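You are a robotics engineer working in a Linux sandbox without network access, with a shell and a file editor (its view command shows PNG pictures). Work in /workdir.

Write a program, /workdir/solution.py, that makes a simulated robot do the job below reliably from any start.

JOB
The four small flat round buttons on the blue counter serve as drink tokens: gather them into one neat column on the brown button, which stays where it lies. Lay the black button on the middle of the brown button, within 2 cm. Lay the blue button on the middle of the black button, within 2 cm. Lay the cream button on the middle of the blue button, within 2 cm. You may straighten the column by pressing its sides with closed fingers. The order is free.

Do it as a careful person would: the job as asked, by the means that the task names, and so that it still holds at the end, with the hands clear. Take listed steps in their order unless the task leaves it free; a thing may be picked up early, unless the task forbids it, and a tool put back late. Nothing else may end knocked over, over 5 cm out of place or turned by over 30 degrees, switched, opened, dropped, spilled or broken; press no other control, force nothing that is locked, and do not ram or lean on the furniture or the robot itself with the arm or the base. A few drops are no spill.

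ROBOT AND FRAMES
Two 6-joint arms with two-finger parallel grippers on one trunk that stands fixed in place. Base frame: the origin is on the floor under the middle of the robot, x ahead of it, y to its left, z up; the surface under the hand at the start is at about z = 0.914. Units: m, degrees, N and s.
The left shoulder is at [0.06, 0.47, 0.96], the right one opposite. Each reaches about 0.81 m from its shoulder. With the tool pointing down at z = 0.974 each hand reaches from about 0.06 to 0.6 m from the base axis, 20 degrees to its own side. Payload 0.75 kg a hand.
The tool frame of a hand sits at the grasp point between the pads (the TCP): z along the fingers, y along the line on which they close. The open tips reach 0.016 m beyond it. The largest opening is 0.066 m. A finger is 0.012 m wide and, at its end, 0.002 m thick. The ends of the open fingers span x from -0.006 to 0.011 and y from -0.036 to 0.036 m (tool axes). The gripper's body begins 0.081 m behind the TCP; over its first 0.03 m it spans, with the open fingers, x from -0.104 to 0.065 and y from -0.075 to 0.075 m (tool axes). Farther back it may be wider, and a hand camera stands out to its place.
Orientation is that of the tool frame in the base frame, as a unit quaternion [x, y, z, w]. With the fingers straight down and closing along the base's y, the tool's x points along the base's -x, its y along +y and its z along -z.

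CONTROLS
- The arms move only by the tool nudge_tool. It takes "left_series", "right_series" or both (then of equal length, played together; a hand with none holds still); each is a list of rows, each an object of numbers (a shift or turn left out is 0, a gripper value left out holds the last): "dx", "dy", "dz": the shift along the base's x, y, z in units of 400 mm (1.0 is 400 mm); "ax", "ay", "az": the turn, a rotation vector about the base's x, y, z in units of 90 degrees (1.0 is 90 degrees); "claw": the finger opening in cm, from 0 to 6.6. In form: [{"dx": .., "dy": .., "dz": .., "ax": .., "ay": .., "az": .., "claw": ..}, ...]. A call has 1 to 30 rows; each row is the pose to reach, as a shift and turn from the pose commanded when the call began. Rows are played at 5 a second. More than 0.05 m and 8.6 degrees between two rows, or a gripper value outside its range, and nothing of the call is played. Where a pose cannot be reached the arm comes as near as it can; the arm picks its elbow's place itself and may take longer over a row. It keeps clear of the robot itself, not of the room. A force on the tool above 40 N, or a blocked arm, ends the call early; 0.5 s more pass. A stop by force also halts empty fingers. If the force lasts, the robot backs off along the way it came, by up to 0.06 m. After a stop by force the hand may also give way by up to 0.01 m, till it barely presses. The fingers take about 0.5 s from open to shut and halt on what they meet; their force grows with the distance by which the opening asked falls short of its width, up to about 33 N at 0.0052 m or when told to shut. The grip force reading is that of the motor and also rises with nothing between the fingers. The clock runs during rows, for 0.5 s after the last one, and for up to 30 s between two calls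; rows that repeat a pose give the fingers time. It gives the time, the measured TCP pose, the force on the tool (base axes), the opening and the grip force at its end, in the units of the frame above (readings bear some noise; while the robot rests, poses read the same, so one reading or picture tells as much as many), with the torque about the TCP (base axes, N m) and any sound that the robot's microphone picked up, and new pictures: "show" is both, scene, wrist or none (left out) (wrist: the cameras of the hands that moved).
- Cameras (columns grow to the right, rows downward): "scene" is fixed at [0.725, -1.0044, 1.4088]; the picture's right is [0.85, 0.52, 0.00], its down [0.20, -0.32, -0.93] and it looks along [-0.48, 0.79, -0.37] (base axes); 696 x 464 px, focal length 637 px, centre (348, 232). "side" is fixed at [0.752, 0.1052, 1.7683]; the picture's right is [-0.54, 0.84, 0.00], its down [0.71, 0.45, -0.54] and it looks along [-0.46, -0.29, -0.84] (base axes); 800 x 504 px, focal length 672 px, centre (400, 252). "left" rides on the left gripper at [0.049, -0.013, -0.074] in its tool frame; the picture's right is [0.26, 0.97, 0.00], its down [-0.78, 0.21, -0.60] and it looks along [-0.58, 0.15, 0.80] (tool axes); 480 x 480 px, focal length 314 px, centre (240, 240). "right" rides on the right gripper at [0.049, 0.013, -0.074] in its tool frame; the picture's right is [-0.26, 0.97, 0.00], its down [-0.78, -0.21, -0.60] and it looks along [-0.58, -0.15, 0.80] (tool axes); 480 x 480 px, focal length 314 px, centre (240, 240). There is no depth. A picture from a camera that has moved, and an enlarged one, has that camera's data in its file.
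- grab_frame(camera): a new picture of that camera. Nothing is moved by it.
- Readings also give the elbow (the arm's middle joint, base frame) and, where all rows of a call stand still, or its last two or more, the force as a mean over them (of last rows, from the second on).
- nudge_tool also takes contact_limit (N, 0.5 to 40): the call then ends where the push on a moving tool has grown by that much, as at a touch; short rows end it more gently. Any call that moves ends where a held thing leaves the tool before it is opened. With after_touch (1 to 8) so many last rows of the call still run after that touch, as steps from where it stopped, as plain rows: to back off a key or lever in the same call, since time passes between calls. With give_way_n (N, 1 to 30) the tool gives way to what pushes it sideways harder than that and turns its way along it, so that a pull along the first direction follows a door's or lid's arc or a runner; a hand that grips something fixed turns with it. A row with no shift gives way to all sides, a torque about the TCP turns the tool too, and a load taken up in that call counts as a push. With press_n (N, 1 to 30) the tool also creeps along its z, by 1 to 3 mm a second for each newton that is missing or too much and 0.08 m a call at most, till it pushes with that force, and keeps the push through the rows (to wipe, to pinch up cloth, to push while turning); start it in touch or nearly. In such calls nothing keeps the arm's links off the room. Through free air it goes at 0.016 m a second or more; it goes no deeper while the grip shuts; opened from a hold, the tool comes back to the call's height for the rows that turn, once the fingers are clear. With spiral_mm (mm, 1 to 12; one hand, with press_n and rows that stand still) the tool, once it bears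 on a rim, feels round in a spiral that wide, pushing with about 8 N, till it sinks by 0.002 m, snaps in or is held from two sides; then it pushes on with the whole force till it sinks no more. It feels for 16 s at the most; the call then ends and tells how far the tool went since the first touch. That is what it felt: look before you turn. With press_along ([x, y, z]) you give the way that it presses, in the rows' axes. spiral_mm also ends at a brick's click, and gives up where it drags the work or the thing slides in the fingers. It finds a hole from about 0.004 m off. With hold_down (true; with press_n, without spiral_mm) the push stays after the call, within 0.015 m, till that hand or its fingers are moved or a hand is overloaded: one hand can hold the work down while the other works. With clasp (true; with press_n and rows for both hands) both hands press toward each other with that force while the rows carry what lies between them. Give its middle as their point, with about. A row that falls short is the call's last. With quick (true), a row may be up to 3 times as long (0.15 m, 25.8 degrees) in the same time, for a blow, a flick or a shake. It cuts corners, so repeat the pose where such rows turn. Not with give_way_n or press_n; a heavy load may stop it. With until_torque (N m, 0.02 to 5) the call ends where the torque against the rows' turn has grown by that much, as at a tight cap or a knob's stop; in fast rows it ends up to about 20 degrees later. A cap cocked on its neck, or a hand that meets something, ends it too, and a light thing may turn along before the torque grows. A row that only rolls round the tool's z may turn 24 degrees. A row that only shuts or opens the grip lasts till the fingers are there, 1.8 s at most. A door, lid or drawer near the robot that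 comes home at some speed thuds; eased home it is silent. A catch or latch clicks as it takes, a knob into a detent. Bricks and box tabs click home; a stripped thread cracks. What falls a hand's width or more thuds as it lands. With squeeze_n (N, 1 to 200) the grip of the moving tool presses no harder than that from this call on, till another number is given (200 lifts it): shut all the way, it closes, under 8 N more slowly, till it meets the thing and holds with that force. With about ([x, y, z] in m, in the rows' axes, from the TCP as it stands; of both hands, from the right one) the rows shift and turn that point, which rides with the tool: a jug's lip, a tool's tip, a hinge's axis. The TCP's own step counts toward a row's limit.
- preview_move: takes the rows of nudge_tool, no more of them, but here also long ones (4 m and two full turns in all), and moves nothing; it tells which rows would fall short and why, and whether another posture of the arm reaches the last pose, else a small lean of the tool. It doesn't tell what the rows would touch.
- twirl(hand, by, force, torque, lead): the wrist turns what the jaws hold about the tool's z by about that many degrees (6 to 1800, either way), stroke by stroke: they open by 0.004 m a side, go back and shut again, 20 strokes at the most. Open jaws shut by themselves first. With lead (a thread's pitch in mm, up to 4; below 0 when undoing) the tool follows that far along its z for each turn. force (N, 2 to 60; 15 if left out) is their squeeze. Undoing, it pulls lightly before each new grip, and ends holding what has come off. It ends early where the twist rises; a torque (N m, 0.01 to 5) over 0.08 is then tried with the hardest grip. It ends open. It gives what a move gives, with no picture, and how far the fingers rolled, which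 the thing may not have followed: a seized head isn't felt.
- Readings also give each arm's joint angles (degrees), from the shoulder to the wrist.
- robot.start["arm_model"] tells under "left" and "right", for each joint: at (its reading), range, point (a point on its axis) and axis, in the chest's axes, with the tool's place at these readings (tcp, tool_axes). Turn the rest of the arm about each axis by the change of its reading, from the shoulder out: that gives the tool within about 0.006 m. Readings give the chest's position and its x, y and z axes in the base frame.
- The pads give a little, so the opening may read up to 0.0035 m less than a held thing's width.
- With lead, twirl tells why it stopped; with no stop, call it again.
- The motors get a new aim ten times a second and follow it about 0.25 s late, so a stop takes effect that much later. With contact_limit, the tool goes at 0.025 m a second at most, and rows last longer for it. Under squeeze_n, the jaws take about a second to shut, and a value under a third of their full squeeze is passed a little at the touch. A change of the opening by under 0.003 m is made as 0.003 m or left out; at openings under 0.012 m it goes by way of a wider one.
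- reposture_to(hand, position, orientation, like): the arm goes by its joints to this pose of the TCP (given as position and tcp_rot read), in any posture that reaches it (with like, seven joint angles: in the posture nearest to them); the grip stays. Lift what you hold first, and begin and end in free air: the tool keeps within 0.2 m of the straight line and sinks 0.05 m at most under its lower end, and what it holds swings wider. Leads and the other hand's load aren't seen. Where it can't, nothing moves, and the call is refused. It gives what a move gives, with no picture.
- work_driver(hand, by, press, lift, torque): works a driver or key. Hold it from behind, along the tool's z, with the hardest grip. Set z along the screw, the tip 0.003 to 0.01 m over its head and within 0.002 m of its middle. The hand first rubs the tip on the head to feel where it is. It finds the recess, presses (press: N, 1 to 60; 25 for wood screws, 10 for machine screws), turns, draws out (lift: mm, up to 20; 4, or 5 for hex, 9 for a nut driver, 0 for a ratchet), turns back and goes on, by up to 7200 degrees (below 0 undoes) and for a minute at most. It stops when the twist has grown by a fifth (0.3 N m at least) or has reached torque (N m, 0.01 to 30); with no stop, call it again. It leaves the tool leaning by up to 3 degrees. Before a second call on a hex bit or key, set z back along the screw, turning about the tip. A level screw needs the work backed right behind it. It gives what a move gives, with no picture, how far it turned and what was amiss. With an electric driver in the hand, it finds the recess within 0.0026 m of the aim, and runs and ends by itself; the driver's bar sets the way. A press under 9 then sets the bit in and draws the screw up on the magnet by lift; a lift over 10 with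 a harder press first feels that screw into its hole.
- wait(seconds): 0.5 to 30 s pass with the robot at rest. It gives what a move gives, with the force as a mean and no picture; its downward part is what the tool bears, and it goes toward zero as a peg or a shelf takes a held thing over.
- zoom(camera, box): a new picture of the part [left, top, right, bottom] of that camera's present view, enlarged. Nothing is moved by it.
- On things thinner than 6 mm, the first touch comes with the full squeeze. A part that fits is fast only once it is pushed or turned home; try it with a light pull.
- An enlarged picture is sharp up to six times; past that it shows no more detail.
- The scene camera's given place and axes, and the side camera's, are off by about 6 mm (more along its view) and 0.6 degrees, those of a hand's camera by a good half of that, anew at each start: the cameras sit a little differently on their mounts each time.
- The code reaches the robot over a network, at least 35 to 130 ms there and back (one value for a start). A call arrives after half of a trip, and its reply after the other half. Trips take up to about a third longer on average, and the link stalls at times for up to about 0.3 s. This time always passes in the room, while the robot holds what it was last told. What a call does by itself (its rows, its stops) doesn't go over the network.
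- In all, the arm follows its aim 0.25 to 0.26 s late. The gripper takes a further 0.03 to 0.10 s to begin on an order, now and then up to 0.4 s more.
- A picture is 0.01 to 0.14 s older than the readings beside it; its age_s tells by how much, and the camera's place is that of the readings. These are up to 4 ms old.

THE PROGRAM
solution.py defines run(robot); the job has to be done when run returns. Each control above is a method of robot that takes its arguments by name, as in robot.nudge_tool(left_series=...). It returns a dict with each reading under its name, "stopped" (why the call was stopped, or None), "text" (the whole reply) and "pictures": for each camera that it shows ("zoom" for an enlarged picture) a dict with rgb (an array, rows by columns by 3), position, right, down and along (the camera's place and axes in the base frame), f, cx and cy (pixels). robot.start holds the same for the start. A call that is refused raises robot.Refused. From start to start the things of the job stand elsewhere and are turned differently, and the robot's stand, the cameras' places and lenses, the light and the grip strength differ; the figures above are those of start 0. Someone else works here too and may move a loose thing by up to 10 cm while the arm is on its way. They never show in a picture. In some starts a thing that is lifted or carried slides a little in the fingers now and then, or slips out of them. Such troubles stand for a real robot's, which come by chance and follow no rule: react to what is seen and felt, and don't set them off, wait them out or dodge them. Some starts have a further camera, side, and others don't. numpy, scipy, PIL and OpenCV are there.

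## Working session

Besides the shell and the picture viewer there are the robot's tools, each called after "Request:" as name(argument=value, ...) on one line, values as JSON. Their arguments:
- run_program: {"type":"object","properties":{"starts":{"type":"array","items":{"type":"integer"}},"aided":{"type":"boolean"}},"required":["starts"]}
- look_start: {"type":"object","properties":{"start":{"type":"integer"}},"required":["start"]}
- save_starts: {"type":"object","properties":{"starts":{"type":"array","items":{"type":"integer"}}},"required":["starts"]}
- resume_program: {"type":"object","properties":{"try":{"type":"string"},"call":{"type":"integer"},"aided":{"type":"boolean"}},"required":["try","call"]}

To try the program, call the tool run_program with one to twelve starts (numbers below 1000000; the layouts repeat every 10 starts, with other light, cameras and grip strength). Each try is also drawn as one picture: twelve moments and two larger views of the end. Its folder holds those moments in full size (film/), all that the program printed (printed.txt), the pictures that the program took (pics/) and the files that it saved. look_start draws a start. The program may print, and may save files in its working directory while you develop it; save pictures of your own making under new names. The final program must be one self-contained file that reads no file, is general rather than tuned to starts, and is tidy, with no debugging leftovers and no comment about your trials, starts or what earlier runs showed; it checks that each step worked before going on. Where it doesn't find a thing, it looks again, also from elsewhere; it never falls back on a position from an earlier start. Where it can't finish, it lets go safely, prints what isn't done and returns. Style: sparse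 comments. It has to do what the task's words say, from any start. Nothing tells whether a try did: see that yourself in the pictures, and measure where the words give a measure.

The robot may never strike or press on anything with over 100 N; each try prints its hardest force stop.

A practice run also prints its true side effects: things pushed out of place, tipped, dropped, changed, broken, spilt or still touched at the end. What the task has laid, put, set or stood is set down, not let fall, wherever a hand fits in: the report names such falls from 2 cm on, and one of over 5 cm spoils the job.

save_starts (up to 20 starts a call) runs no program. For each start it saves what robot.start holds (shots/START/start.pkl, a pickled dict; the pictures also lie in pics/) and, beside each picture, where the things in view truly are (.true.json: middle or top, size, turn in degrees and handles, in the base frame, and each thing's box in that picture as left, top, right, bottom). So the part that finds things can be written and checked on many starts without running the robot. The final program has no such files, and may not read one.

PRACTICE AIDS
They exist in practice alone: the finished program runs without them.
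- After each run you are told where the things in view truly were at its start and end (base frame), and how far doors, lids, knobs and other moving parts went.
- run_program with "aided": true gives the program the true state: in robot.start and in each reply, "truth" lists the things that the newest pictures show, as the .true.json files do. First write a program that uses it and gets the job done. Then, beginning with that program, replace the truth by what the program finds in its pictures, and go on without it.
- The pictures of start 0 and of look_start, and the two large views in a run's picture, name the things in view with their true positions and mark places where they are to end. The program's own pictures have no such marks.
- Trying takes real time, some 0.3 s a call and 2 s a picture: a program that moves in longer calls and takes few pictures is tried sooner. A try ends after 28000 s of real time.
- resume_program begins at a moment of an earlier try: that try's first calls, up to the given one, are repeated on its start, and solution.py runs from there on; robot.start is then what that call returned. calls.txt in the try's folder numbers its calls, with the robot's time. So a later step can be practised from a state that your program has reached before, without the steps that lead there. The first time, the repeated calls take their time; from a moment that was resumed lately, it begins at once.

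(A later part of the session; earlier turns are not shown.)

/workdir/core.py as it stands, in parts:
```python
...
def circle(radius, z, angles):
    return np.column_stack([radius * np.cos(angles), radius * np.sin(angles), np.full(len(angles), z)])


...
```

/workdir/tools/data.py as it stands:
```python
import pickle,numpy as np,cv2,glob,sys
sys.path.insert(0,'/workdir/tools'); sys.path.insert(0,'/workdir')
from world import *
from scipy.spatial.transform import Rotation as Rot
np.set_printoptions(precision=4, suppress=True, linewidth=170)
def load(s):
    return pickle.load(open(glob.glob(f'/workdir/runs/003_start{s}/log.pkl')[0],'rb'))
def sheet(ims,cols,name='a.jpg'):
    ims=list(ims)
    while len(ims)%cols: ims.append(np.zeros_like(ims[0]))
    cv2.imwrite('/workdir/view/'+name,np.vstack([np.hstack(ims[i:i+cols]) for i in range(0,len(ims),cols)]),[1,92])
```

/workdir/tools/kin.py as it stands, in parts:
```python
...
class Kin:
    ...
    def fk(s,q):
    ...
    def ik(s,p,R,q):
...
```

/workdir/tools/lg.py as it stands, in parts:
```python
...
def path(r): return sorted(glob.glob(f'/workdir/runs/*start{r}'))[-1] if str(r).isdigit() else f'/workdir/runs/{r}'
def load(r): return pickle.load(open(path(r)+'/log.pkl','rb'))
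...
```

View /workdir/view/a.jpg

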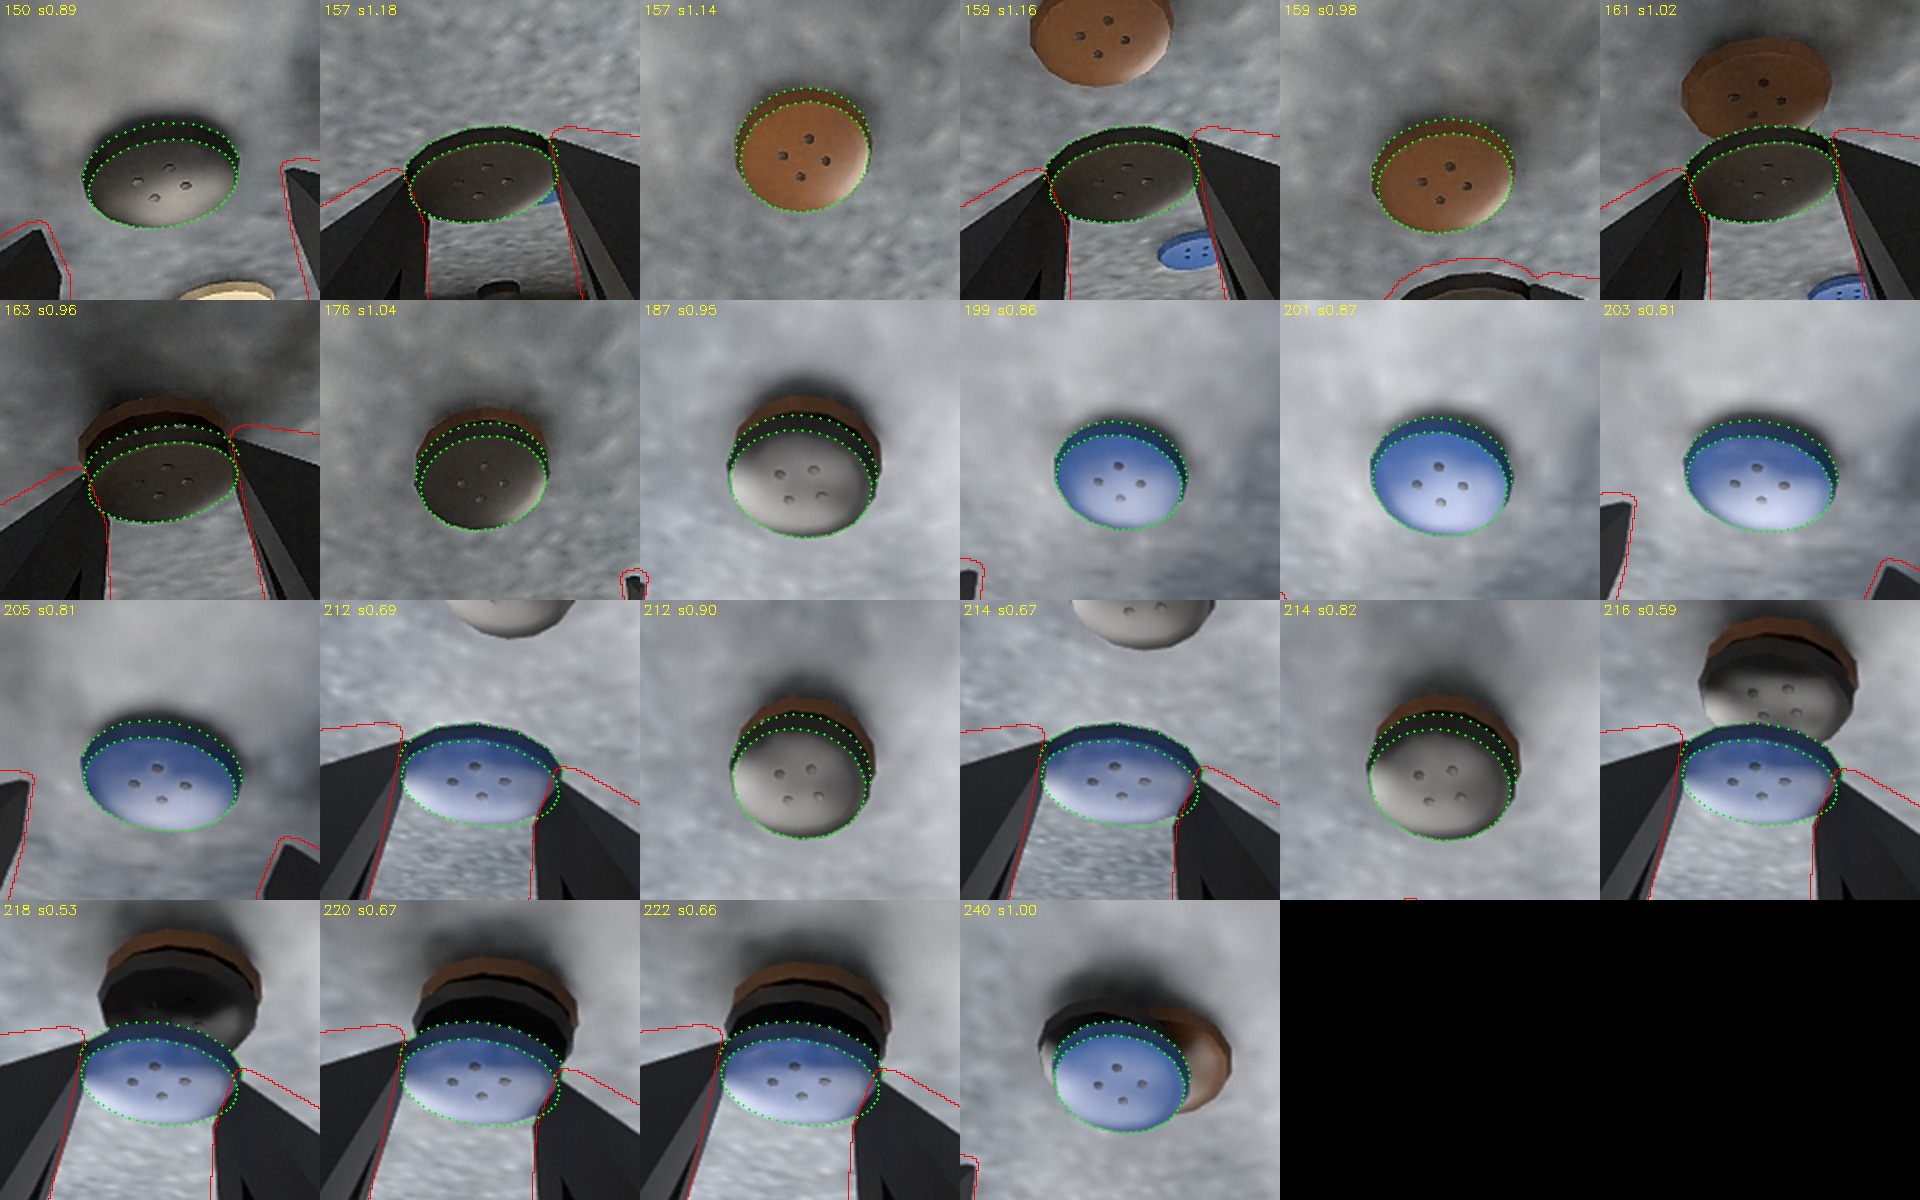

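```bash
cd /workdir && cat tools/kin.py; python3 - <<'E'
import sys; sys.path.insert(0,'tools')
from lg import *
L,F=load(39)
print(L[0][2]['arm_model']['left'])
o=L[223][2]; print({k:v for k,v in o.items() if k not in('pictures','text') and not k.startswith('right')}); print(o['text'][:900])
p=L[222][2]['pictures']['left']; print({k:v for k,v in p.items() if k!='rgb'})
E
```

```text
import numpy as np
from scipy.spatial.transform import Rotation as Rot
class Kin:
    def __init__(s,m,chest):
        k=[0,1,3,4,5,6]
        s.q0=np.radians(np.array(m['at'])[k]); s.ax=np.array(m['axis'])[k]; s.ax/=np.linalg.norm(s.ax,axis=1)[:,None]
        s.pt=np.array(m['point'])[k]+chest; s.tcp=np.array(m['tcp'])+chest; s.R0=Rot.from_matrix(np.array(m['tool_axes']).T).as_matrix()
    def fk(s,q):
        R=np.eye(3); t=np.zeros(3); A=[];P=[]
        for a,p,d in zip(s.ax,s.pt,q-s.q0):
            A.append(R@a); P.append(R@p+t)
            r=Rot.from_rotvec(a*d).as_matrix()
            t=t+R@(p-r@p); R=R@r
        x=R@s.tcp+t
        A=np.array(A);P=np.array(P)
        return x,R@s.R0,np.vstack([np.cross(A,x-P).T,A.T])
    def ik(s,p,R,q):
        q=q.copy()
        for _ in range(30):
            x,r,J=s.fk(q)
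            e=np.r_[p-x,Rot.from_matrix(R@r.T).as_rotvec()]
            if np.abs(e).max()<1e-7:break
            q+=np.linalg.solve(J.T@J+1e-6*np.eye(6),J.T@e)
        return q
{'at': [60.45, 17.0, 0.0, 65.49, 0.02, 98.15, 60.4], 'range': [[-175.0, 175.0], [-104.0, 70.0], [0.0, 0.0], [2.0, 178.0], [-175.0, 175.0], [-105.0, 126.0], [-175.0, 175.0]], 'point': [[0.06, 0.47, -0.0481], [0.06, 0.47, 0.0], [0.06, 0.47, 0.0], [0.1314, 0.3441, 0.2695], [0.2292, 0.1717, 0.2956], [0.2781, 0.0854, 0.3086], [0.2774, 0.0864, 0.2039]], 'axis': [[0.0, 0.0, -1.0], [0.8699, 0.4932, 0.0], [0.0, 0.0, 0.0], [0.8699, 0.4932, 0.0], [-0.489, 0.8625, -0.1306], [0.8699, 0.4932, -0.0004], [0.0059, -0.0096, 0.9999]], 'slides': [False, False, False, False, False, False, False], 'tcp': [0.277, 0.0873, 0.1089], 'tool_axes': [[-1.0, 0.0, 0.0051], [0.0001, 1.0, 0.0096], [-0.0051, 0.0096, -0.9999]]}
{'stopped': None, 't': 299.8, 'left_position': [0.4467, 0.0432, 0.9384], 'left_tcp_rot': [0.404, 0.879, -0.063, 0.244], 'left_force': [-3.6, 2.7, 4.6], 'left_moment': [0.36, 0.22, 0.09], 'left_width': 0.0228, 'left_grasp_force': 32.1, 'left_joint angles': [49.6, 27.7, 0.0, 78.9, -7.2, 44.9, 4.0], 'left_elbow': [0.1839, 0.324, 1.1979], "left joints allow a turn about the tool's z of": [180.0, -170.0], 'chest position': [0.0001, -0.0001, 0.9601], 'chest axes': [[1.0, 0.0, 0.0], [0.0, 1.0, 0.0], [0.0, 0.0, 1.0]]}
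t: 299.8
left_position: [0.4467, 0.0432, 0.9384]
left_tcp_rot: [0.404, 0.879, -0.063, 0.244]
left_force: [-3.6, 2.7, 4.6]
left_moment: [0.36, 0.22, 0.09]
left_width: 0.0228
left_grasp_force: 32.1
left_joint angles: [49.6, 27.7, 0.0, 78.9, -7.2, 44.9, 4.0]
left_elbow: [0.1839, 0.324, 1.1979]
right_position: [0.2766, -0.4211, 1.1449]
right_tcp_rot: [0.026, 0.994, 0.011, 0.108]
right_force: [2.8, 0.6, 1.3]
right_moment: [-0.02, 0.0, 0.03]
right_width: 0.066
right_grasp_force: 0.0
right_joint angles: [14.7, -31.4, 0.0, 103.4, -2.2, 95.8, 17.2]
right_elbow: [-0.0421, -0.497, 1.247]
left joints allow a turn about the tool's z of: [180.0, -170.0]
chest position: [0.0001, -0.0001, 0.9601]
chest axes: [[1.0, 0.0, 0.0], [0.0, 1.0, 0.0], [0.0, 0.0, 1.0]]
{'position': array([0.3822, 0.09  , 0.982 ]), 'right': array([ 0.5732,  0.8184, -0.0403]), 'down': array([ 0.3572, -0.2054,  0.9112]), 'along': array([ 0.7374, -0.5368, -0.41  ]), 'f': 313.6, 'cx': 240.0, 'cy': 240.0, 'age_s': 0.093}
```

```bash
cd /workdir && cat > tools/jd.py <<'E'
import sys,glob,pickle; sys.path.insert(0,'/workdir/tools')
import numpy as np
from kin import *
K=[0,1,3,4,5,6]
out=[]
for d in sorted(glob.glob('/workdir/runs/005_start*')):
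    L,_=pickle.load(open(d+'/log.pkl','rb')); s=L[0][2]
    for side in('left','right'):
        k=Kin(s['arm_model'][side],np.array(s['chest position']))
        pose=lambda o:(np.array(o[side+'_position']),Rot.from_quat(o[side+'_tcp_rot']).as_matrix())
        p,R=pose(s); q=np.radians(np.array(s[side+'_joint angles'])[K]); q=k.ik(p,R,q); qc=q.copy(); rec=[]
        for i,(n,a,o) in enumerate(L):
            if n!='nudge_tool' or side+'_series' not in a: continue
            rows=a[side+'_series']; path=[]
            for r in rows:
                pp=p+.4*np.array([r.get(x,0) for x in('dx','dy','dz')]); RR=Rot.from_rotvec(90*np.array([r.get(x,0) for x in('ax','ay','az')]),degrees=True).as_matrix()@R
                qc=k.ik(pp,RR,qc); path.append(qc)
            p,R=pp,RR; qr=np.radians(np.array(o[side+'_joint angles'])[K]); q=k.ik(*pose(o),qr); J=k.fk(q)[2]
            rec.append(dict(i=i,qc=qc,path=np.array(path),q=q,qr=qr,tau=J.T@np.r_[o[side+'_force'],o[side+'_moment']],J=J,grip='claw' in rows[0],z=o[side+'_position'][2],t=o['t']))
        out.append((d[-2:],side,rec))
pickle.dump(out,open('/workdir/tools/jd.pkl','wb'))
E
python3 tools/jd.py && python3 - <<'E'
import pickle,numpy as np,cv2
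D=pickle.load(open('/workdir/tools/jd.pkl','rb'))
im=np.full((900,1800,3),255,np.uint8)
for row,(st,side,rec) in enumerate([d for d in D if (d[0],d[1]) in(('31','left'),('39','left'),('32','right'))]):
    q=np.degrees([r['q'] for r in rec]); qc=np.degrees([r['qc'] for r in rec]); e=qc-q; dq=np.diff(q,axis=0); tau=np.array([r['tau'] for r in rec])
    print(st,side,len(rec),'model-reading',np.degrees(np.mean([r['q']-r['qr'] for r in rec],0)).round(2),np.degrees(np.std([r['q']-r['qr'] for r in rec],0)).round(2))
    for j in range(6):
        up=dq[:,j]>.15; dn=dq[:,j]<-.15
        print('  j',j,'e up %.2f+-%.2f dn %.2f+-%.2f'%(e[1:][up,j].mean(),e[1:][up,j].std(),e[1:][dn,j].mean(),e[1:][dn,j].std()),'tau up %.2f+-%.2f dn %.2f+-%.2f'%(tau[1:][up,j].mean(),tau[1:][up,j].std(),tau[1:][dn,j].mean(),tau[1:][dn,j].std()))
        x0,y0=j*300+150,row*300+150; cv2.rectangle(im,(x0-150,y0-150),(x0+150,y0+150),(0,0,0))
        for a,b,c in zip(e[1:,j]-e[1:,j].mean(),tau[1:,j],dq[:,j]):
            cv2.circle(im,(int(x0+a*100),int(y0-b*(20 if j<3 else 150))),2,(0,0,255) if c>.15 else (255,0,0) if c<-.15 else (0,160,0),-1)
cv2.imwrite('/workdir/view/a.jpg',im)
E
```

```text
31 left 90 model-reading [-0.02 -0.01  0.    0.    0.01 -0.03] [0.04 0.04 0.07 0.05 0.08 0.07]
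  j 0 e up 0.76+-0.34 dn 0.49+-0.23 tau up -0.40+-0.32 dn 0.30+-0.26
  j 1 e up 0.74+-0.18 dn -1.21+-0.29 tau up -0.65+-2.05 dn 1.91+-1.88
  j 2 e up -0.05+-0.38 dn -0.90+-0.52 tau up -3.02+-1.38 dn 3.63+-1.68
  j 3 e up -1.08+-0.35 dn -1.37+-0.40 tau up 0.05+-0.15 dn -0.01+-0.16
  j 4 e up 0.04+-0.30 dn -0.50+-0.32 tau up 0.64+-1.90 dn -0.49+-1.74
  j 5 e up 1.30+-0.45 dn 0.97+-0.42 tau up 0.00+-0.04 dn -0.00+-0.03
32 right 207 model-reading [ 0.   -0.03  0.06  0.   -0.04  0.01] [0.04 0.05 0.08 0.06 0.08 0.08]
  j 0 e up 0.47+-0.45 dn 0.36+-0.31 tau up -0.33+-0.36 dn 0.32+-0.51
  j 1 e up 0.74+-0.40 dn -1.02+-0.62 tau up 0.26+-2.62 dn 0.97+-2.78
  j 2 e up 0.22+-0.83 dn -0.48+-0.69 tau up -4.02+-1.89 dn 5.74+-1.20
  j 3 e up -0.98+-0.39 dn -1.16+-0.37 tau up 0.01+-0.26 dn -0.10+-0.18
  j 4 e up -0.25+-0.54 dn -0.54+-0.58 tau up 2.34+-2.52 dn 0.11+-2.83
  j 5 e up 0.93+-0.50 dn 0.67+-0.51 tau up -0.00+-0.04 dn 0.00+-0.04
39 left 151 model-reading [-0.   -0.05  0.07  0.   -0.03 -0.  ] [0.05 0.05 0.07 0.07 0.08 0.09]
  j 0 e up 0.73+-0.47 dn 0.95+-0.51 tau up -0.63+-0.37 dn 0.50+-0.36
  j 1 e up 0.76+-0.34 dn -0.91+-0.55 tau up 1.03+-1.51 dn 0.76+-1.52
  j 2 e up 0.66+-0.89 dn -0.39+-0.62 tau up -3.34+-1.40 dn 4.74+-1.28
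  j 3 e up -1.09+-0.44 dn -1.20+-0.51 tau up 0.01+-0.18 dn -0.01+-0.22
  j 4 e up -0.13+-0.45 dn -0.47+-0.49 tau up 1.39+-2.60 dn 1.15+-2.52
  j 5 e up 1.34+-0.60 dn 0.99+-0.58 tau up -0.00+-0.04 dn 0.01+-0.03
```

View /workdir/view/a.jpg

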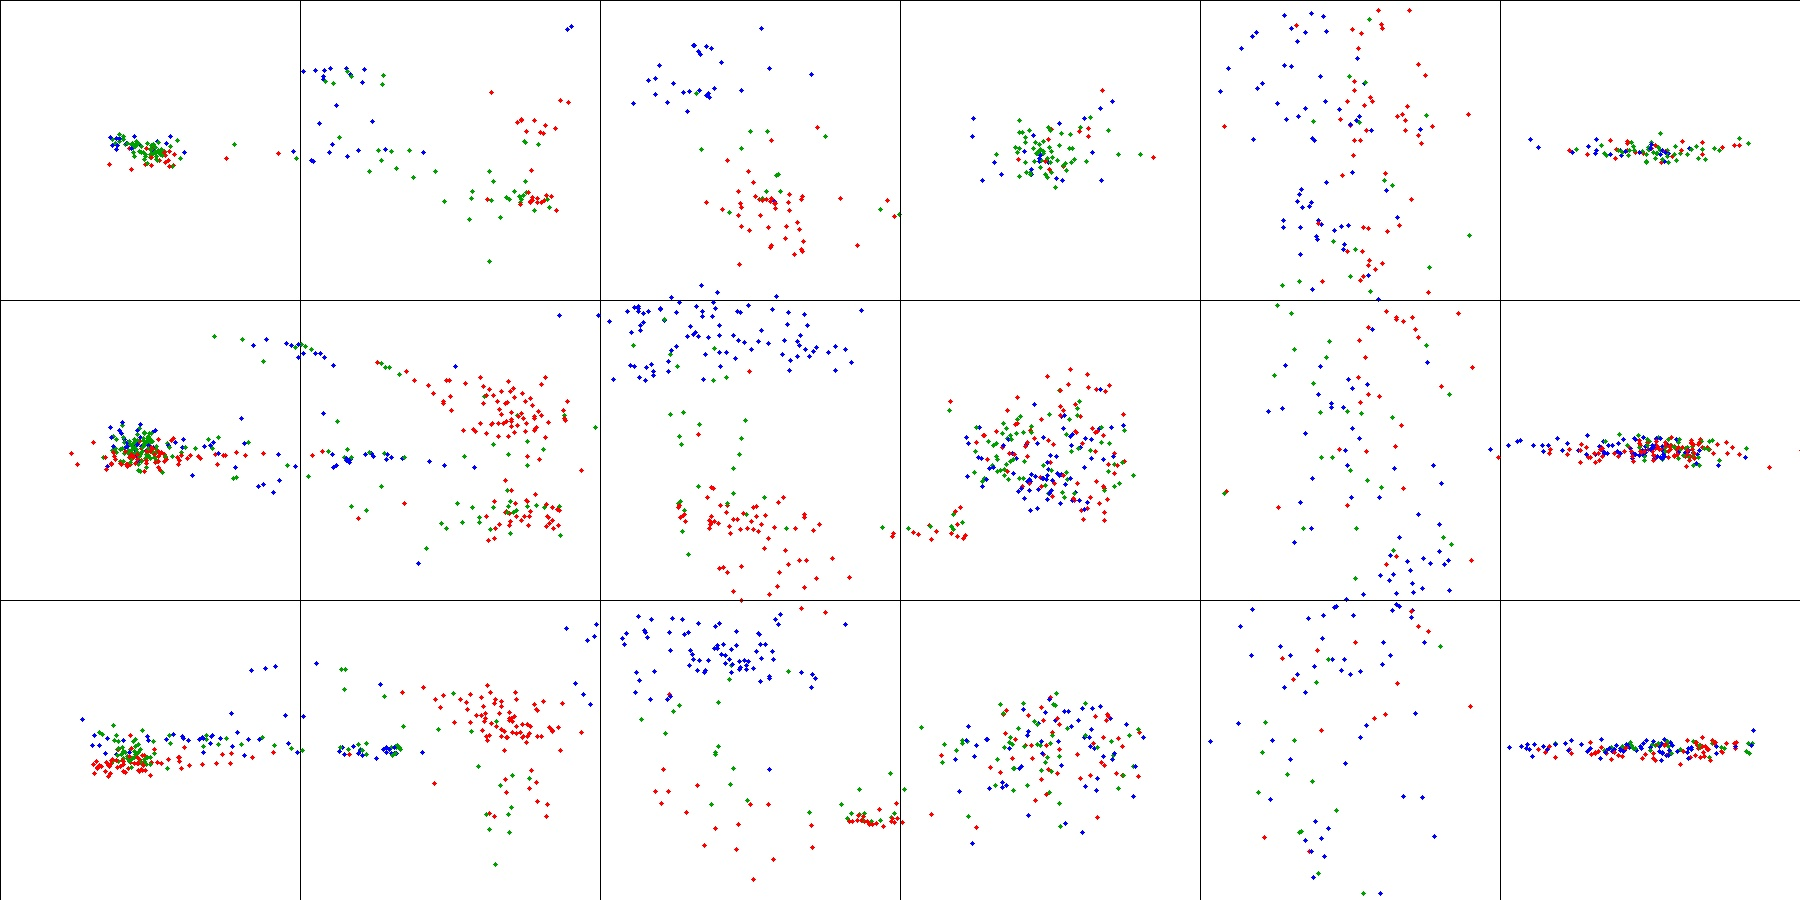

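```bash
cd /workdir && cat > tools/jfit.py <<'E'
import pickle,numpy as np
from scipy.optimize import least_squares
D=pickle.load(open('/workdir/tools/jd.pkl','rb'))
def sim(rec,b,thr=.1,detail=False):
    e=np.zeros(6); out=[]
    for a,r in zip(rec,rec[1:]):
        dc=np.degrees(r['qc']-a['qc']); dq=np.degrees(r['q']-a['q'])
        ee=e.copy(); pq=np.zeros(6); last=a['qc']
        for p in r['path']:
            ee=ee+np.degrees(p-last); last=p; c=np.clip(ee,-b,b); pq+=ee-c; ee=c
        small=np.linalg.norm(r['J'][:3]@np.radians(dc))<.04
        if small: out.append((r['J'][:3]@np.radians(dq-pq)*1000,r['J'][:3]@np.radians(dq-dc)*1000,dq-pq,r['grip'],r['z'],r['i'],dc,dq,e.copy()))
        e=np.where(abs(pq)>.5,ee,np.clip(e+dc-dq,-b,b))
        e=np.where((abs(dq)>thr)&(abs(pq)<=.5),np.sign(dq)*b,e)
    return out
if __name__=='__main__':
  for st,side,rec in D:
    if len(rec)<50: continue
    f=lambda b:np.concatenate([o[2] for o in sim(rec,b) if o[4]>.945])
    b=least_squares(f,[.17,.95,.6,.3,.35,.3],loss='soft_l1',f_scale=.1,diff_step=.02).x
    o=[x for x in sim(rec,b) if x[4]>.945]
    print(st,side,len(o),b.round(2),'joint rms',np.std([x[2] for x in o],0).round(2),'tip model',np.sqrt(np.mean([x[0]**2 for x in o],0)).round(1),'naive',np.sqrt(np.mean([x[1]**2 for x in o],0)).round(1))
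E
python3 tools/jfit.py
```

```text
31 left 45 [0.17 1.01 0.48 0.08 0.2  0.26] joint rms [0.09 0.23 0.36 0.13 0.37 0.19] tip model [0.8 0.7 1.7] naive [1.1 1.6 6.9]
31 right 34 [0.14 1.23 0.47 0.1  0.26 0.12] joint rms [0.14 0.4  0.3  0.16 0.24 0.19] tip model [0.9 0.8 3. ] naive [1.3 1.7 9.6]
32 left 67 [ 0.1   1.29  0.29 -0.02 -0.05  0.19] joint rms [0.17 0.14 0.31 0.21 0.3  0.27] tip model [0.9 1.  1.6] naive [1.2 1.2 6.2]
32 right 81 [ 0.21  1.06  0.5   0.16 -0.02  0.19] joint rms [0.13 0.28 0.39 0.21 0.33 0.28] tip model [1.1 1.1 2.1] naive [1.3 1.9 6.3]
33 left 47 [ 0.17  1.07  0.4   0.05  0.19 -0.04] joint rms [0.11 0.18 0.21 0.21 0.23 0.25] tip model [0.8 0.7 1.2] naive [1.1 1.1 7.3]
34 left 62 [0.15 0.99 0.42 0.07 0.26 0.05] joint rms [0.08 0.24 0.27 0.26 0.3  0.3 ] tip model [0.8 0.7 2.1] naive [1.3 1.2 6.6]
35 right 86 [0.15 1.17 0.38 0.09 0.14 0.21] joint rms [0.09 0.14 0.27 0.29 0.29 0.34] tip model [0.7 0.6 1.8] naive [1.5 1.2 7.1]
36 left 47 [0.13 1.15 0.47 0.11 0.33 0.14] joint rms [0.08 0.27 0.31 0.28 0.31 0.3 ] tip model [0.8 0.7 1.4] naive [1.2 1.3 6.6]
36 right 23 [0.16 1.72 0.39 0.3  0.09 0.29] joint rms [0.07 0.19 0.31 0.33 0.3  0.3 ] tip model [0.8 0.8 2.6] naive [1.4 1.6 8. ]
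37 left 15 [0.2  0.32 0.6  0.19 0.19 0.24] joint rms [0.21 0.21 0.11 0.19 0.09 0.28] tip model [0.7 0.6 0.9] naive [1.  0.8 1.4]
37 right 111 [0.09 0.9  0.42 0.07 0.11 0.08] joint rms [0.12 0.19 0.21 0.22 0.23 0.27] tip model [0.8 0.7 1.2] naive [1.2 1.2 7.5]
38 left 92 [ 0.18  0.93  0.4   0.14 -0.05  0.11] joint rms [0.08 0.25 0.26 0.23 0.27 0.3 ] tip model [0.8 0.7 2.3] naive [1.  1.5 7. ]
39 left 61 [0.16 1.17 0.38 0.1  0.19 0.11] joint rms [0.2  0.2  0.31 0.23 0.23 0.28] tip model [0.7 1.  1.6] naive [1.2 1.5 5.5]
39 right 75 [0.09 1.19 0.6  0.02 0.18 0.07] joint rms [0.16 0.41 0.5  0.23 0.39 0.33] tip model [0.9 1.  3.8] naive [1.5 1.3 8.6]
```

```bash
cd /workdir && python3 - <<'E'
import pickle,numpy as np
np.set_printoptions(suppress=True,linewidth=200,formatter={'float':lambda x:'%5.2f'%x})
D=pickle.load(open('/workdir/tools/jd.pkl','rb'))
for st,side,lo,hi in(('39','left',213,231),('32','left',293,318),('33','right',62,78)):
    rec=[d[2] for d in D if d[:2]==(st,side)][0]
    print(st)
    for a,r in zip(rec,rec[1:]):
        if lo<=r['i']<=hi: print(r['i'],'G' if r['grip'] else ' ','%.1f'%(r['t']-a['t']),np.degrees(r['qc']-a['qc']),np.degrees(r['q']-a['q']),np.degrees(r['qr']-a['qr']))
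E
```

```text
39
213   1.8 [ 0.45  1.35  2.01 -1.57 -2.75  0.85] [ 0.20  0.06  1.70 -1.21 -3.04  0.18] [ 0.20  0.00  1.90 -1.00 -3.30  0.00]
215   1.9 [ 0.28  1.59  0.36 -0.33 -0.07  0.68] [ 0.40  1.63  0.53 -0.55 -0.07  1.03] [ 0.40  1.70  0.50 -0.60  0.00  1.00]
217   1.4 [-0.05  0.29  0.86 -0.15 -1.15  0.20] [ 0.01  0.39  0.09 -0.01 -0.63  0.08] [ 0.00  0.40  0.10 -0.10 -0.50  0.20]
219   1.2 [-0.13  0.05  0.71 -0.04 -0.78  0.00] [-0.01  0.13  0.68  0.03 -0.73 -0.09] [ 0.00  0.10  0.70  0.00 -0.80  0.00]
221   1.2 [-0.18  0.23 -0.31  0.14  0.05 -0.27] [-0.10  0.09  0.04  0.03  0.02 -0.21] [-0.10  0.10  0.10  0.00  0.00 -0.20]
223   1.2 [-0.02  0.32 -0.09 -0.03 -0.23  0.03] [-0.06  0.26 -0.09  0.02 -0.17 -0.05] [ 0.00  0.20  0.00  0.00 -0.30  0.00]
224   1.0 [ 0.04  0.08  0.04 -0.05 -0.12  0.08] [-0.05  0.03  0.01  0.17 -0.09 -0.14] [ 0.00  0.00 -0.10  0.00  0.00  0.00]
225   1.0 [ 0.05  0.03  0.09 -0.05 -0.11  0.09] [ 0.02  0.04 -0.05 -0.09 -0.08  0.07] [ 0.00  0.00  0.10  0.00 -0.20  0.00]
226   1.0 [ 0.05 -0.07  0.28 -0.07 -0.20  0.11] [ 0.01 -0.05  0.22 -0.04 -0.42  0.07] [ 0.00  0.00  0.00  0.00 -0.30  0.00]
227   0.9 [ 0.03 -0.17  0.34 -0.05 -0.17  0.09] [ 0.03 -0.03  0.19 -0.23 -0.39  0.25] [ 0.00  0.00  0.20 -0.10 -0.30  0.10]
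228 G 1.6 [ 0.00  0.00  0.00  0.00  0.00  0.00] [ 0.03  0.06  0.38 -0.43 -0.15  0.34] [ 0.00  0.00  0.50 -0.40 -0.40  0.40]
229   1.4 [-0.00 -2.48 -6.12  1.20  8.49 -1.78] [ 0.08 -0.34 -5.47  0.79  8.40 -1.12] [ 0.10 -0.30 -5.60  0.70  8.60 -1.20]
230   1.2 [-0.00 -0.66 -3.88  0.45  4.49 -0.78] [ 0.05 -0.42 -4.08  0.29  4.38 -0.56] [ 0.00 -0.40 -4.10  0.40  4.40 -0.60]
231   1.5 [-1.69 -6.63  4.17  1.53 -0.23 -2.27] [-1.46 -6.43  2.74  1.88  0.52 -2.37] [-1.40 -6.30  2.70  1.80  0.60 -2.20]
32
293   3.5 [-0.16  1.56  1.22 -0.47 -2.91 -0.29] [-0.07  1.09  1.22 -0.21 -2.88 -0.43] [ 0.00  1.10  1.30 -0.20 -2.90 -0.40]
295   1.3 [-0.05  0.82  0.75 -0.42 -1.09  0.47] [-0.11  0.93  0.42 -0.10 -0.95  0.04] [-0.10  0.90  0.50 -0.20 -1.10  0.00]
297   1.1 [-0.00  0.03  0.97 -0.16 -0.97  0.28] [-0.00 -0.02  0.98 -0.12 -0.95  0.12] [-0.10  0.00  0.90  0.00 -0.90  0.10]
298   1.0 [-0.01  0.17  0.23 -0.06 -0.38  0.10] [-0.08  0.17  0.11  0.07 -0.35  0.07] [ 0.00  0.10  0.10  0.00 -0.40  0.00]
299   0.9 [ 0.03 -0.01  0.25 -0.05 -0.22  0.10] [-0.00  0.01  0.46 -0.07 -0.31 -0.01] [ 0.00  0.00  0.50  0.00 -0.30  0.10]
300 G 1.6 [ 0.00  0.00  0.00  0.00  0.00  0.00] [ 0.14 -0.05  0.18  0.20 -0.55  0.11] [ 0.10  0.00  0.10  0.10 -0.40  0.20]
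301   1.1 [ 0.00 -1.66 -3.47  0.77  4.99 -1.40] [-0.23 -0.01 -2.52  0.37  4.78 -1.27] [-0.20  0.00 -2.50  0.40  4.70 -1.40]
302   1.2 [ 0.00 -0.82 -2.69  0.43  3.42 -0.87] [-0.04 -0.28 -2.99  0.48  3.71 -0.85] [-0.10 -0.30 -2.80  0.50  3.50 -0.80]
303   2.2 [ 9.33 -2.57  2.80  6.38 -4.57 -17.83] [ 9.40 -2.47  2.07  6.35 -3.80 -17.56] [ 9.40 -2.50  1.90  6.40 -3.60 -17.60]
305   1.7 [ 0.30  0.37  2.82 -0.95 -3.01  0.54] [ 0.20  0.03  2.73 -0.48 -3.00  0.22] [ 0.30  0.00  2.90 -0.60 -3.20  0.20]
307   1.2 [ 0.06  0.72  0.74 -0.51 -1.05  0.38] [ 0.17 -0.11  0.41 -0.72 -0.77  0.38] [ 0.10  0.00  0.30 -0.60 -0.70  0.40]
309   1.2 [-0.12  0.86  0.30  0.23 -0.29 -0.02] [-0.13  0.06  0.64  0.55 -0.84 -0.30] [-0.10  0.00  0.70  0.30 -0.80 -0.10]
311   1.3 [-0.10  0.34  0.94 -0.08 -1.28  0.08] [ 0.04  0.11  0.66 -0.52 -0.95  0.30] [ 0.00  0.10  0.60 -0.20 -1.00  0.00]
313   1.0 [-0.02  0.17  0.78 -0.09 -0.95  0.14] [ 0.01  0.20  0.77 -0.08 -0.96  0.14] [ 0.00  0.20  0.80 -0.10 -0.90  0.10]
314   1.0 [-0.03  0.11  0.29 -0.03 -0.40  0.03] [-0.08  0.16  0.17  0.01 -0.34 -0.05] [-0.10  0.10  0.20  0.00 -0.40  0.00]
315   0.9 [ 0.05 -0.03  0.17 -0.04 -0.13  0.08] [-0.02 -0.07  0.49  0.02 -0.57  0.02] [ 0.00  0.00  0.40  0.00 -0.40  0.00]
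316 G 1.6 [ 0.00  0.00  0.00  0.00  0.00  0.00] [ 0.01  0.09  0.21 -0.06 -0.04  0.32] [ 0.00  0.00  0.30  0.00 -0.10  0.30]
317   1.3 [ 0.00 -2.34 -5.83  0.71  8.11 -1.23] [-0.31 -0.12 -4.93  0.83  7.53 -1.17] [-0.20  0.00 -5.00  0.60  7.50 -0.90]
318   1.2 [ 0.00 -0.71 -3.78  0.28  4.46 -0.59] [ 0.05 -0.56 -4.12  0.07  4.73 -0.13] [ 0.00 -0.60 -4.10  0.10  4.70 -0.20]
33
62 G 1.6 [ 0.00  0.00  0.00  0.00  0.00  0.00] [-0.02  0.02  0.12  0.28 -0.16 -0.15] [-0.10  0.00  0.10  0.40 -0.10 -0.30]
63   1.2 [ 0.00 -1.44 -3.50 -0.33  4.90  0.70] [-0.01  0.06 -3.09 -0.49  4.88  0.67] [ 0.00  0.00 -3.00 -0.50  4.70  0.60]
64   1.0 [ 0.00 -0.57 -2.16 -0.15  2.71  0.36] [ 0.04 -0.10 -2.07 -0.23  2.50  0.48] [ 0.00  0.00 -2.20 -0.20  2.70  0.40]
65   3.1 [24.00  6.53 -11.59 -5.30  2.45 18.46] [23.66  4.69 -11.37 -5.10  2.05 18.38] [23.70  4.70 -11.30 -5.20  2.10 18.60]
67   2.1 [ 0.24  1.20  2.27  0.54 -1.86 -0.14] [ 0.50  1.24  1.43  0.06 -1.29  0.25] [ 0.50  1.20  1.40  0.10 -1.40  0.20]
69   1.8 [-0.23  0.30  1.91  0.50 -1.98 -0.47] [-0.01  0.05  2.69  0.68 -2.74 -0.76] [ 0.00  0.10  2.60  0.70 -2.70 -0.80]
71   1.1 [-0.29  0.23  0.36  0.09 -0.57 -0.35] [-0.27  0.14  0.10  0.08 -0.22 -0.30] [-0.30  0.10  0.20  0.10 -0.30 -0.30]
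73   1.1 [-0.05  0.25  0.34  0.03 -0.59 -0.08] [-0.11  0.36  0.12  0.11 -0.64 -0.23] [-0.10  0.40  0.10  0.00 -0.50 -0.20]
74   1.0 [ 0.04 -0.24  0.47 -0.01 -0.23  0.03] [ 0.01 -0.01  0.73 -0.03 -0.31  0.05] [ 0.00  0.00  0.70  0.00 -0.30  0.00]
75 G 2.4 [ 0.00  0.00  0.00  0.00  0.00  0.00] [-0.03  0.01 -0.05  0.18  0.08 -0.08] [ 0.00  0.00 -0.10  0.20  0.00  0.00]
76   1.4 [ 0.00 -1.29 -7.49 -0.16  8.77  0.44] [-0.01  0.01 -6.89 -0.26  8.38  0.41] [ 0.00  0.00 -6.70 -0.30  8.30  0.40]
77   1.0 [ 0.00 -0.04 -2.94 -0.04  2.98  0.14] [-0.01 -0.05 -2.70 -0.05  2.75  0.17] [ 0.00 -0.10 -2.80 -0.10  2.80  0.20]
78   1.3 [ 0.58 -3.98  0.06 -0.54  2.33  1.30] [ 0.33 -3.28 -0.56 -0.41  2.97  1.29] [ 0.30 -3.30 -0.50 -0.20  2.90  1.20]
```

```bash
cd /workdir && f=runs/005_start37/trace.txt; grep -n "INSP\|grip 0\|  !" $f | head -20 | cut -c1-100; a=$(grep -n "^14[0-9] " $f | head -1 | cut -d: -f1); sed -n "$((a-8)),$((a+34))p" $f | cut -c1-135; python3 tools/lg.py 37 90 180
```

```text
38:INSPECTED right brown [308.4,-138.0,5.6] lean 20 yaw 52
51:INSPECTED right black [495.0,-255.8,7.1] lean 20 yaw 25
60:62 grip 0 0.0 [490.5,-256.8,4.5] F [0.8,0.5,5.9]
74:INSPECTED right brown [310.8,-133.0,0.7] lean 20 yaw 22
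88:INSPECTED right black [498.4,-251.9,0.2] lean 20 yaw 25
97:93 grip 0 0.0243 [496.5,-252.3,0.5] F [3.0,2.9,8.2]
127:INSPECTED right black [309.9,-132.4,5.0] lean 20 yaw 22
142:INSPECTED right black [310.1,-133.1,5.1] lean 20 yaw 37
154:INSPECTED right blue [401.5,6.7,-1.7] lean 20 yaw 54
165:150 grip 0 0.0245 [402.2,6.5,-1.6] F [5.1,8.5,11.0]
198:INSPECTED right blue [303.4,-137.4,9.9] lean 20 yaw 37
206:  ! inspect the black button is not where it was
237:  ! inspect the black button is not where it was
268:  ! inspect the black button is not where it was
299:  ! inspect the black button is not where it was
330:  ! inspect the black button is not where it was
361:  ! inspect the black button is not where it was
392:  ! inspect the black button is not where it was
  found {'blue': (0.65,[400.3,2.9,4.0])}
136 t189 r to [400.3,2.9,52.0] err [3.2,1.8,-18.8] [-1.6,0.7,0.2] F [16.7,22.4,3.2] w 0.0423
137 t190 r to [400.3,2.9,52.0] err [0.6,0.9,0.7] [0.1,-0.2,0.1] F [15.0,21.3,4.6] w 0.0423
138 t192 r to [399.1,1.3,31.0] err [0.1,0.5,1.1] [0.2,-0.1,0.0] F [15.6,21.5,3.4] w 0.0423
  align [0.15,1.0,-1.1] 3.9
  found {'blue': (0.62,[397.9,2.9,4.0])}
  fit 139 [401.5,6.7,2.2] d [3.6,3.8,-5.7] s 0.74
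INSPECTED right blue [401.5,6.7,-1.7] lean 20 yaw 54
140 t195 r to [400.3,5.1,13.2] err [-0.9,0.2,10.7] [1.1,-0.3,-0.7] F [7.7,10.4,2.3] w 0.0423
  fit 141 [401.8,8.2,1.3] d [0.2,1.5,-0.9] s 0.70
142 t196 r to [400.6,6.6,9.0] err [-0.7,-1.4,8.1] [0.5,-0.3,0.1] F [-9.9,-14.9,-3.2] w 0.0423
  fit 143 [401.4,7.6,1.4] d [-0.3,-0.6,0.2] s 0.63
144 t198 r to [400.3,6.0,6.1] err [-0.2,1.0,3.2] [0.2,-0.4,0.3] F [0.5,-1.0,4.7] w 0.0423
  fit 145 [401.6,8.0,1.2] d [0.2,0.4,-0.2] s 0.67
146 t199 r to [400.4,6.4,2.5] err [-0.8,0.5,0.6]  F [4.2,3.9,5.7] w 0.0423
  fit 147 [401.5,8.2,1.2] d [-0.1,0.2,-0.1] s 0.68
148 t200 r to [400.3,6.6,-0.4] err [-0.6,0.6,0.6]  F [2.2,4.3,7.5] w 0.0423
149 t201 r to [400.3,6.6,-1.7] err [-0.2,0.8,0.1]  F [0.0,3.1,7.3] w 0.0423
150 grip 0 0.0245 [402.2,6.5,-1.6] F [5.1,8.5,11.0]
151 t204 r to [402.2,6.5,30.0] err [-2.7,-2.8,-18.2]  F [-8.1,-9.5,-7.2] w 0.0245
152 t205 r to [399.5,3.7,30.0] err [1.2,0.2,-2.2]  F [-5.8,-8.9,-7.0] w 0.023
153 t208 r to [309.4,-133.6,38.2] err [1.4,2.1,9.2] [-0.5,-0.6,-0.0] F [10.0,12.9,2.0] w 0.023
  fit 154 [314.4,-131.1,41.6] d [2.8,-0.1,-6.2] s 0.25
  fit 154 [309.8,-132.7,6.7] d [-0.3,0.3,0.1] s 1.04
155 t210 r to [306.2,-133.2,30.1] err [-0.6,-0.3,3.2] [0.2,-0.4,-0.0] F [5.8,11.3,2.1] w 0.023
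  fit 156 [309.0,-133.1,27.1] d [-0.2,-0.2,-0.4] s 0.24
157 t211 r to [306.5,-133.1,24.0] err [-0.8,0.4,6.3] [1.0,-0.5,-0.1] F [0.1,1.6,3.4] w 0.023
  fit 158 [309.3,-131.7,24.2] d [0.3,0.5,0.2] s 0.25
159 t212 r to [306.1,-133.7,22.4] err [-0.1,-0.0,3.7]  F [0.9,2.4,6.4] w 0.023
  fit 160 [309.4,-133.1,20.4] d [-0.4,-0.4,0.3] s 0.24
161 t214 r to [306.5,-133.4,20.4] err [-0.0,-0.1,0.5]  F [0.0,1.7,7.3] w 0.023
  fit 162 [309.8,-132.8,15.2] d [0.0,0.0,0.0] s 0.29
163 t215 r to [306.5,-133.4,18.1] err [-0.1,-0.5,-0.1]  F [1.2,2.8,6.6] w 0.023
164 t216 r to [306.5,-133.4,17.2] err [0.1,-0.6,-1.2]  F [-1.0,-1.3,5.7] w 0.023
165 grip 4.2 0.042 [307.1,-133.8,15.7] F [-0.6,1.5,5.0]
166 t219 r to [307.1,-133.8,53.5] err [-1.3,-1.8,-15.8]  F [0.0,-0.4,-9.5] w 0.042
167 t220 r to [305.8,-135.6,53.5] err [0.8,1.4,-0.0]  F [-0.5,1.3,-9.9] w 0.042
168 t221 r to [300.0,-154.2,94.1] err [-0.2,1.4,0.6] [-0.1,-0.2,0.3] F [-0.3,-0.1,-8.8] w 0.042
170 t223 r to [315.9,-142.2,59.1] err [0.2,-1.2,17.7] [1.6,-1.1,-0.2] F [0.0,1.5,6.9] w 0.042
171 t224 r to [315.9,-142.2,59.1] err [0.9,-0.3,-0.5] [0.1,0.1,-0.2] F [1.0,0.1,6.6] w 0.042
  align [0.16,-0.15,-0.47] 1.7
  found {'blue': (0.63,[301.9,-139.2,12.0])}
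173 t229 r to [301.9,-139.2,60.0] err [1.9,0.7,-8.6] [-0.4,0.3,-0.2] F [6.7,9.2,2.3] w 0.042
```

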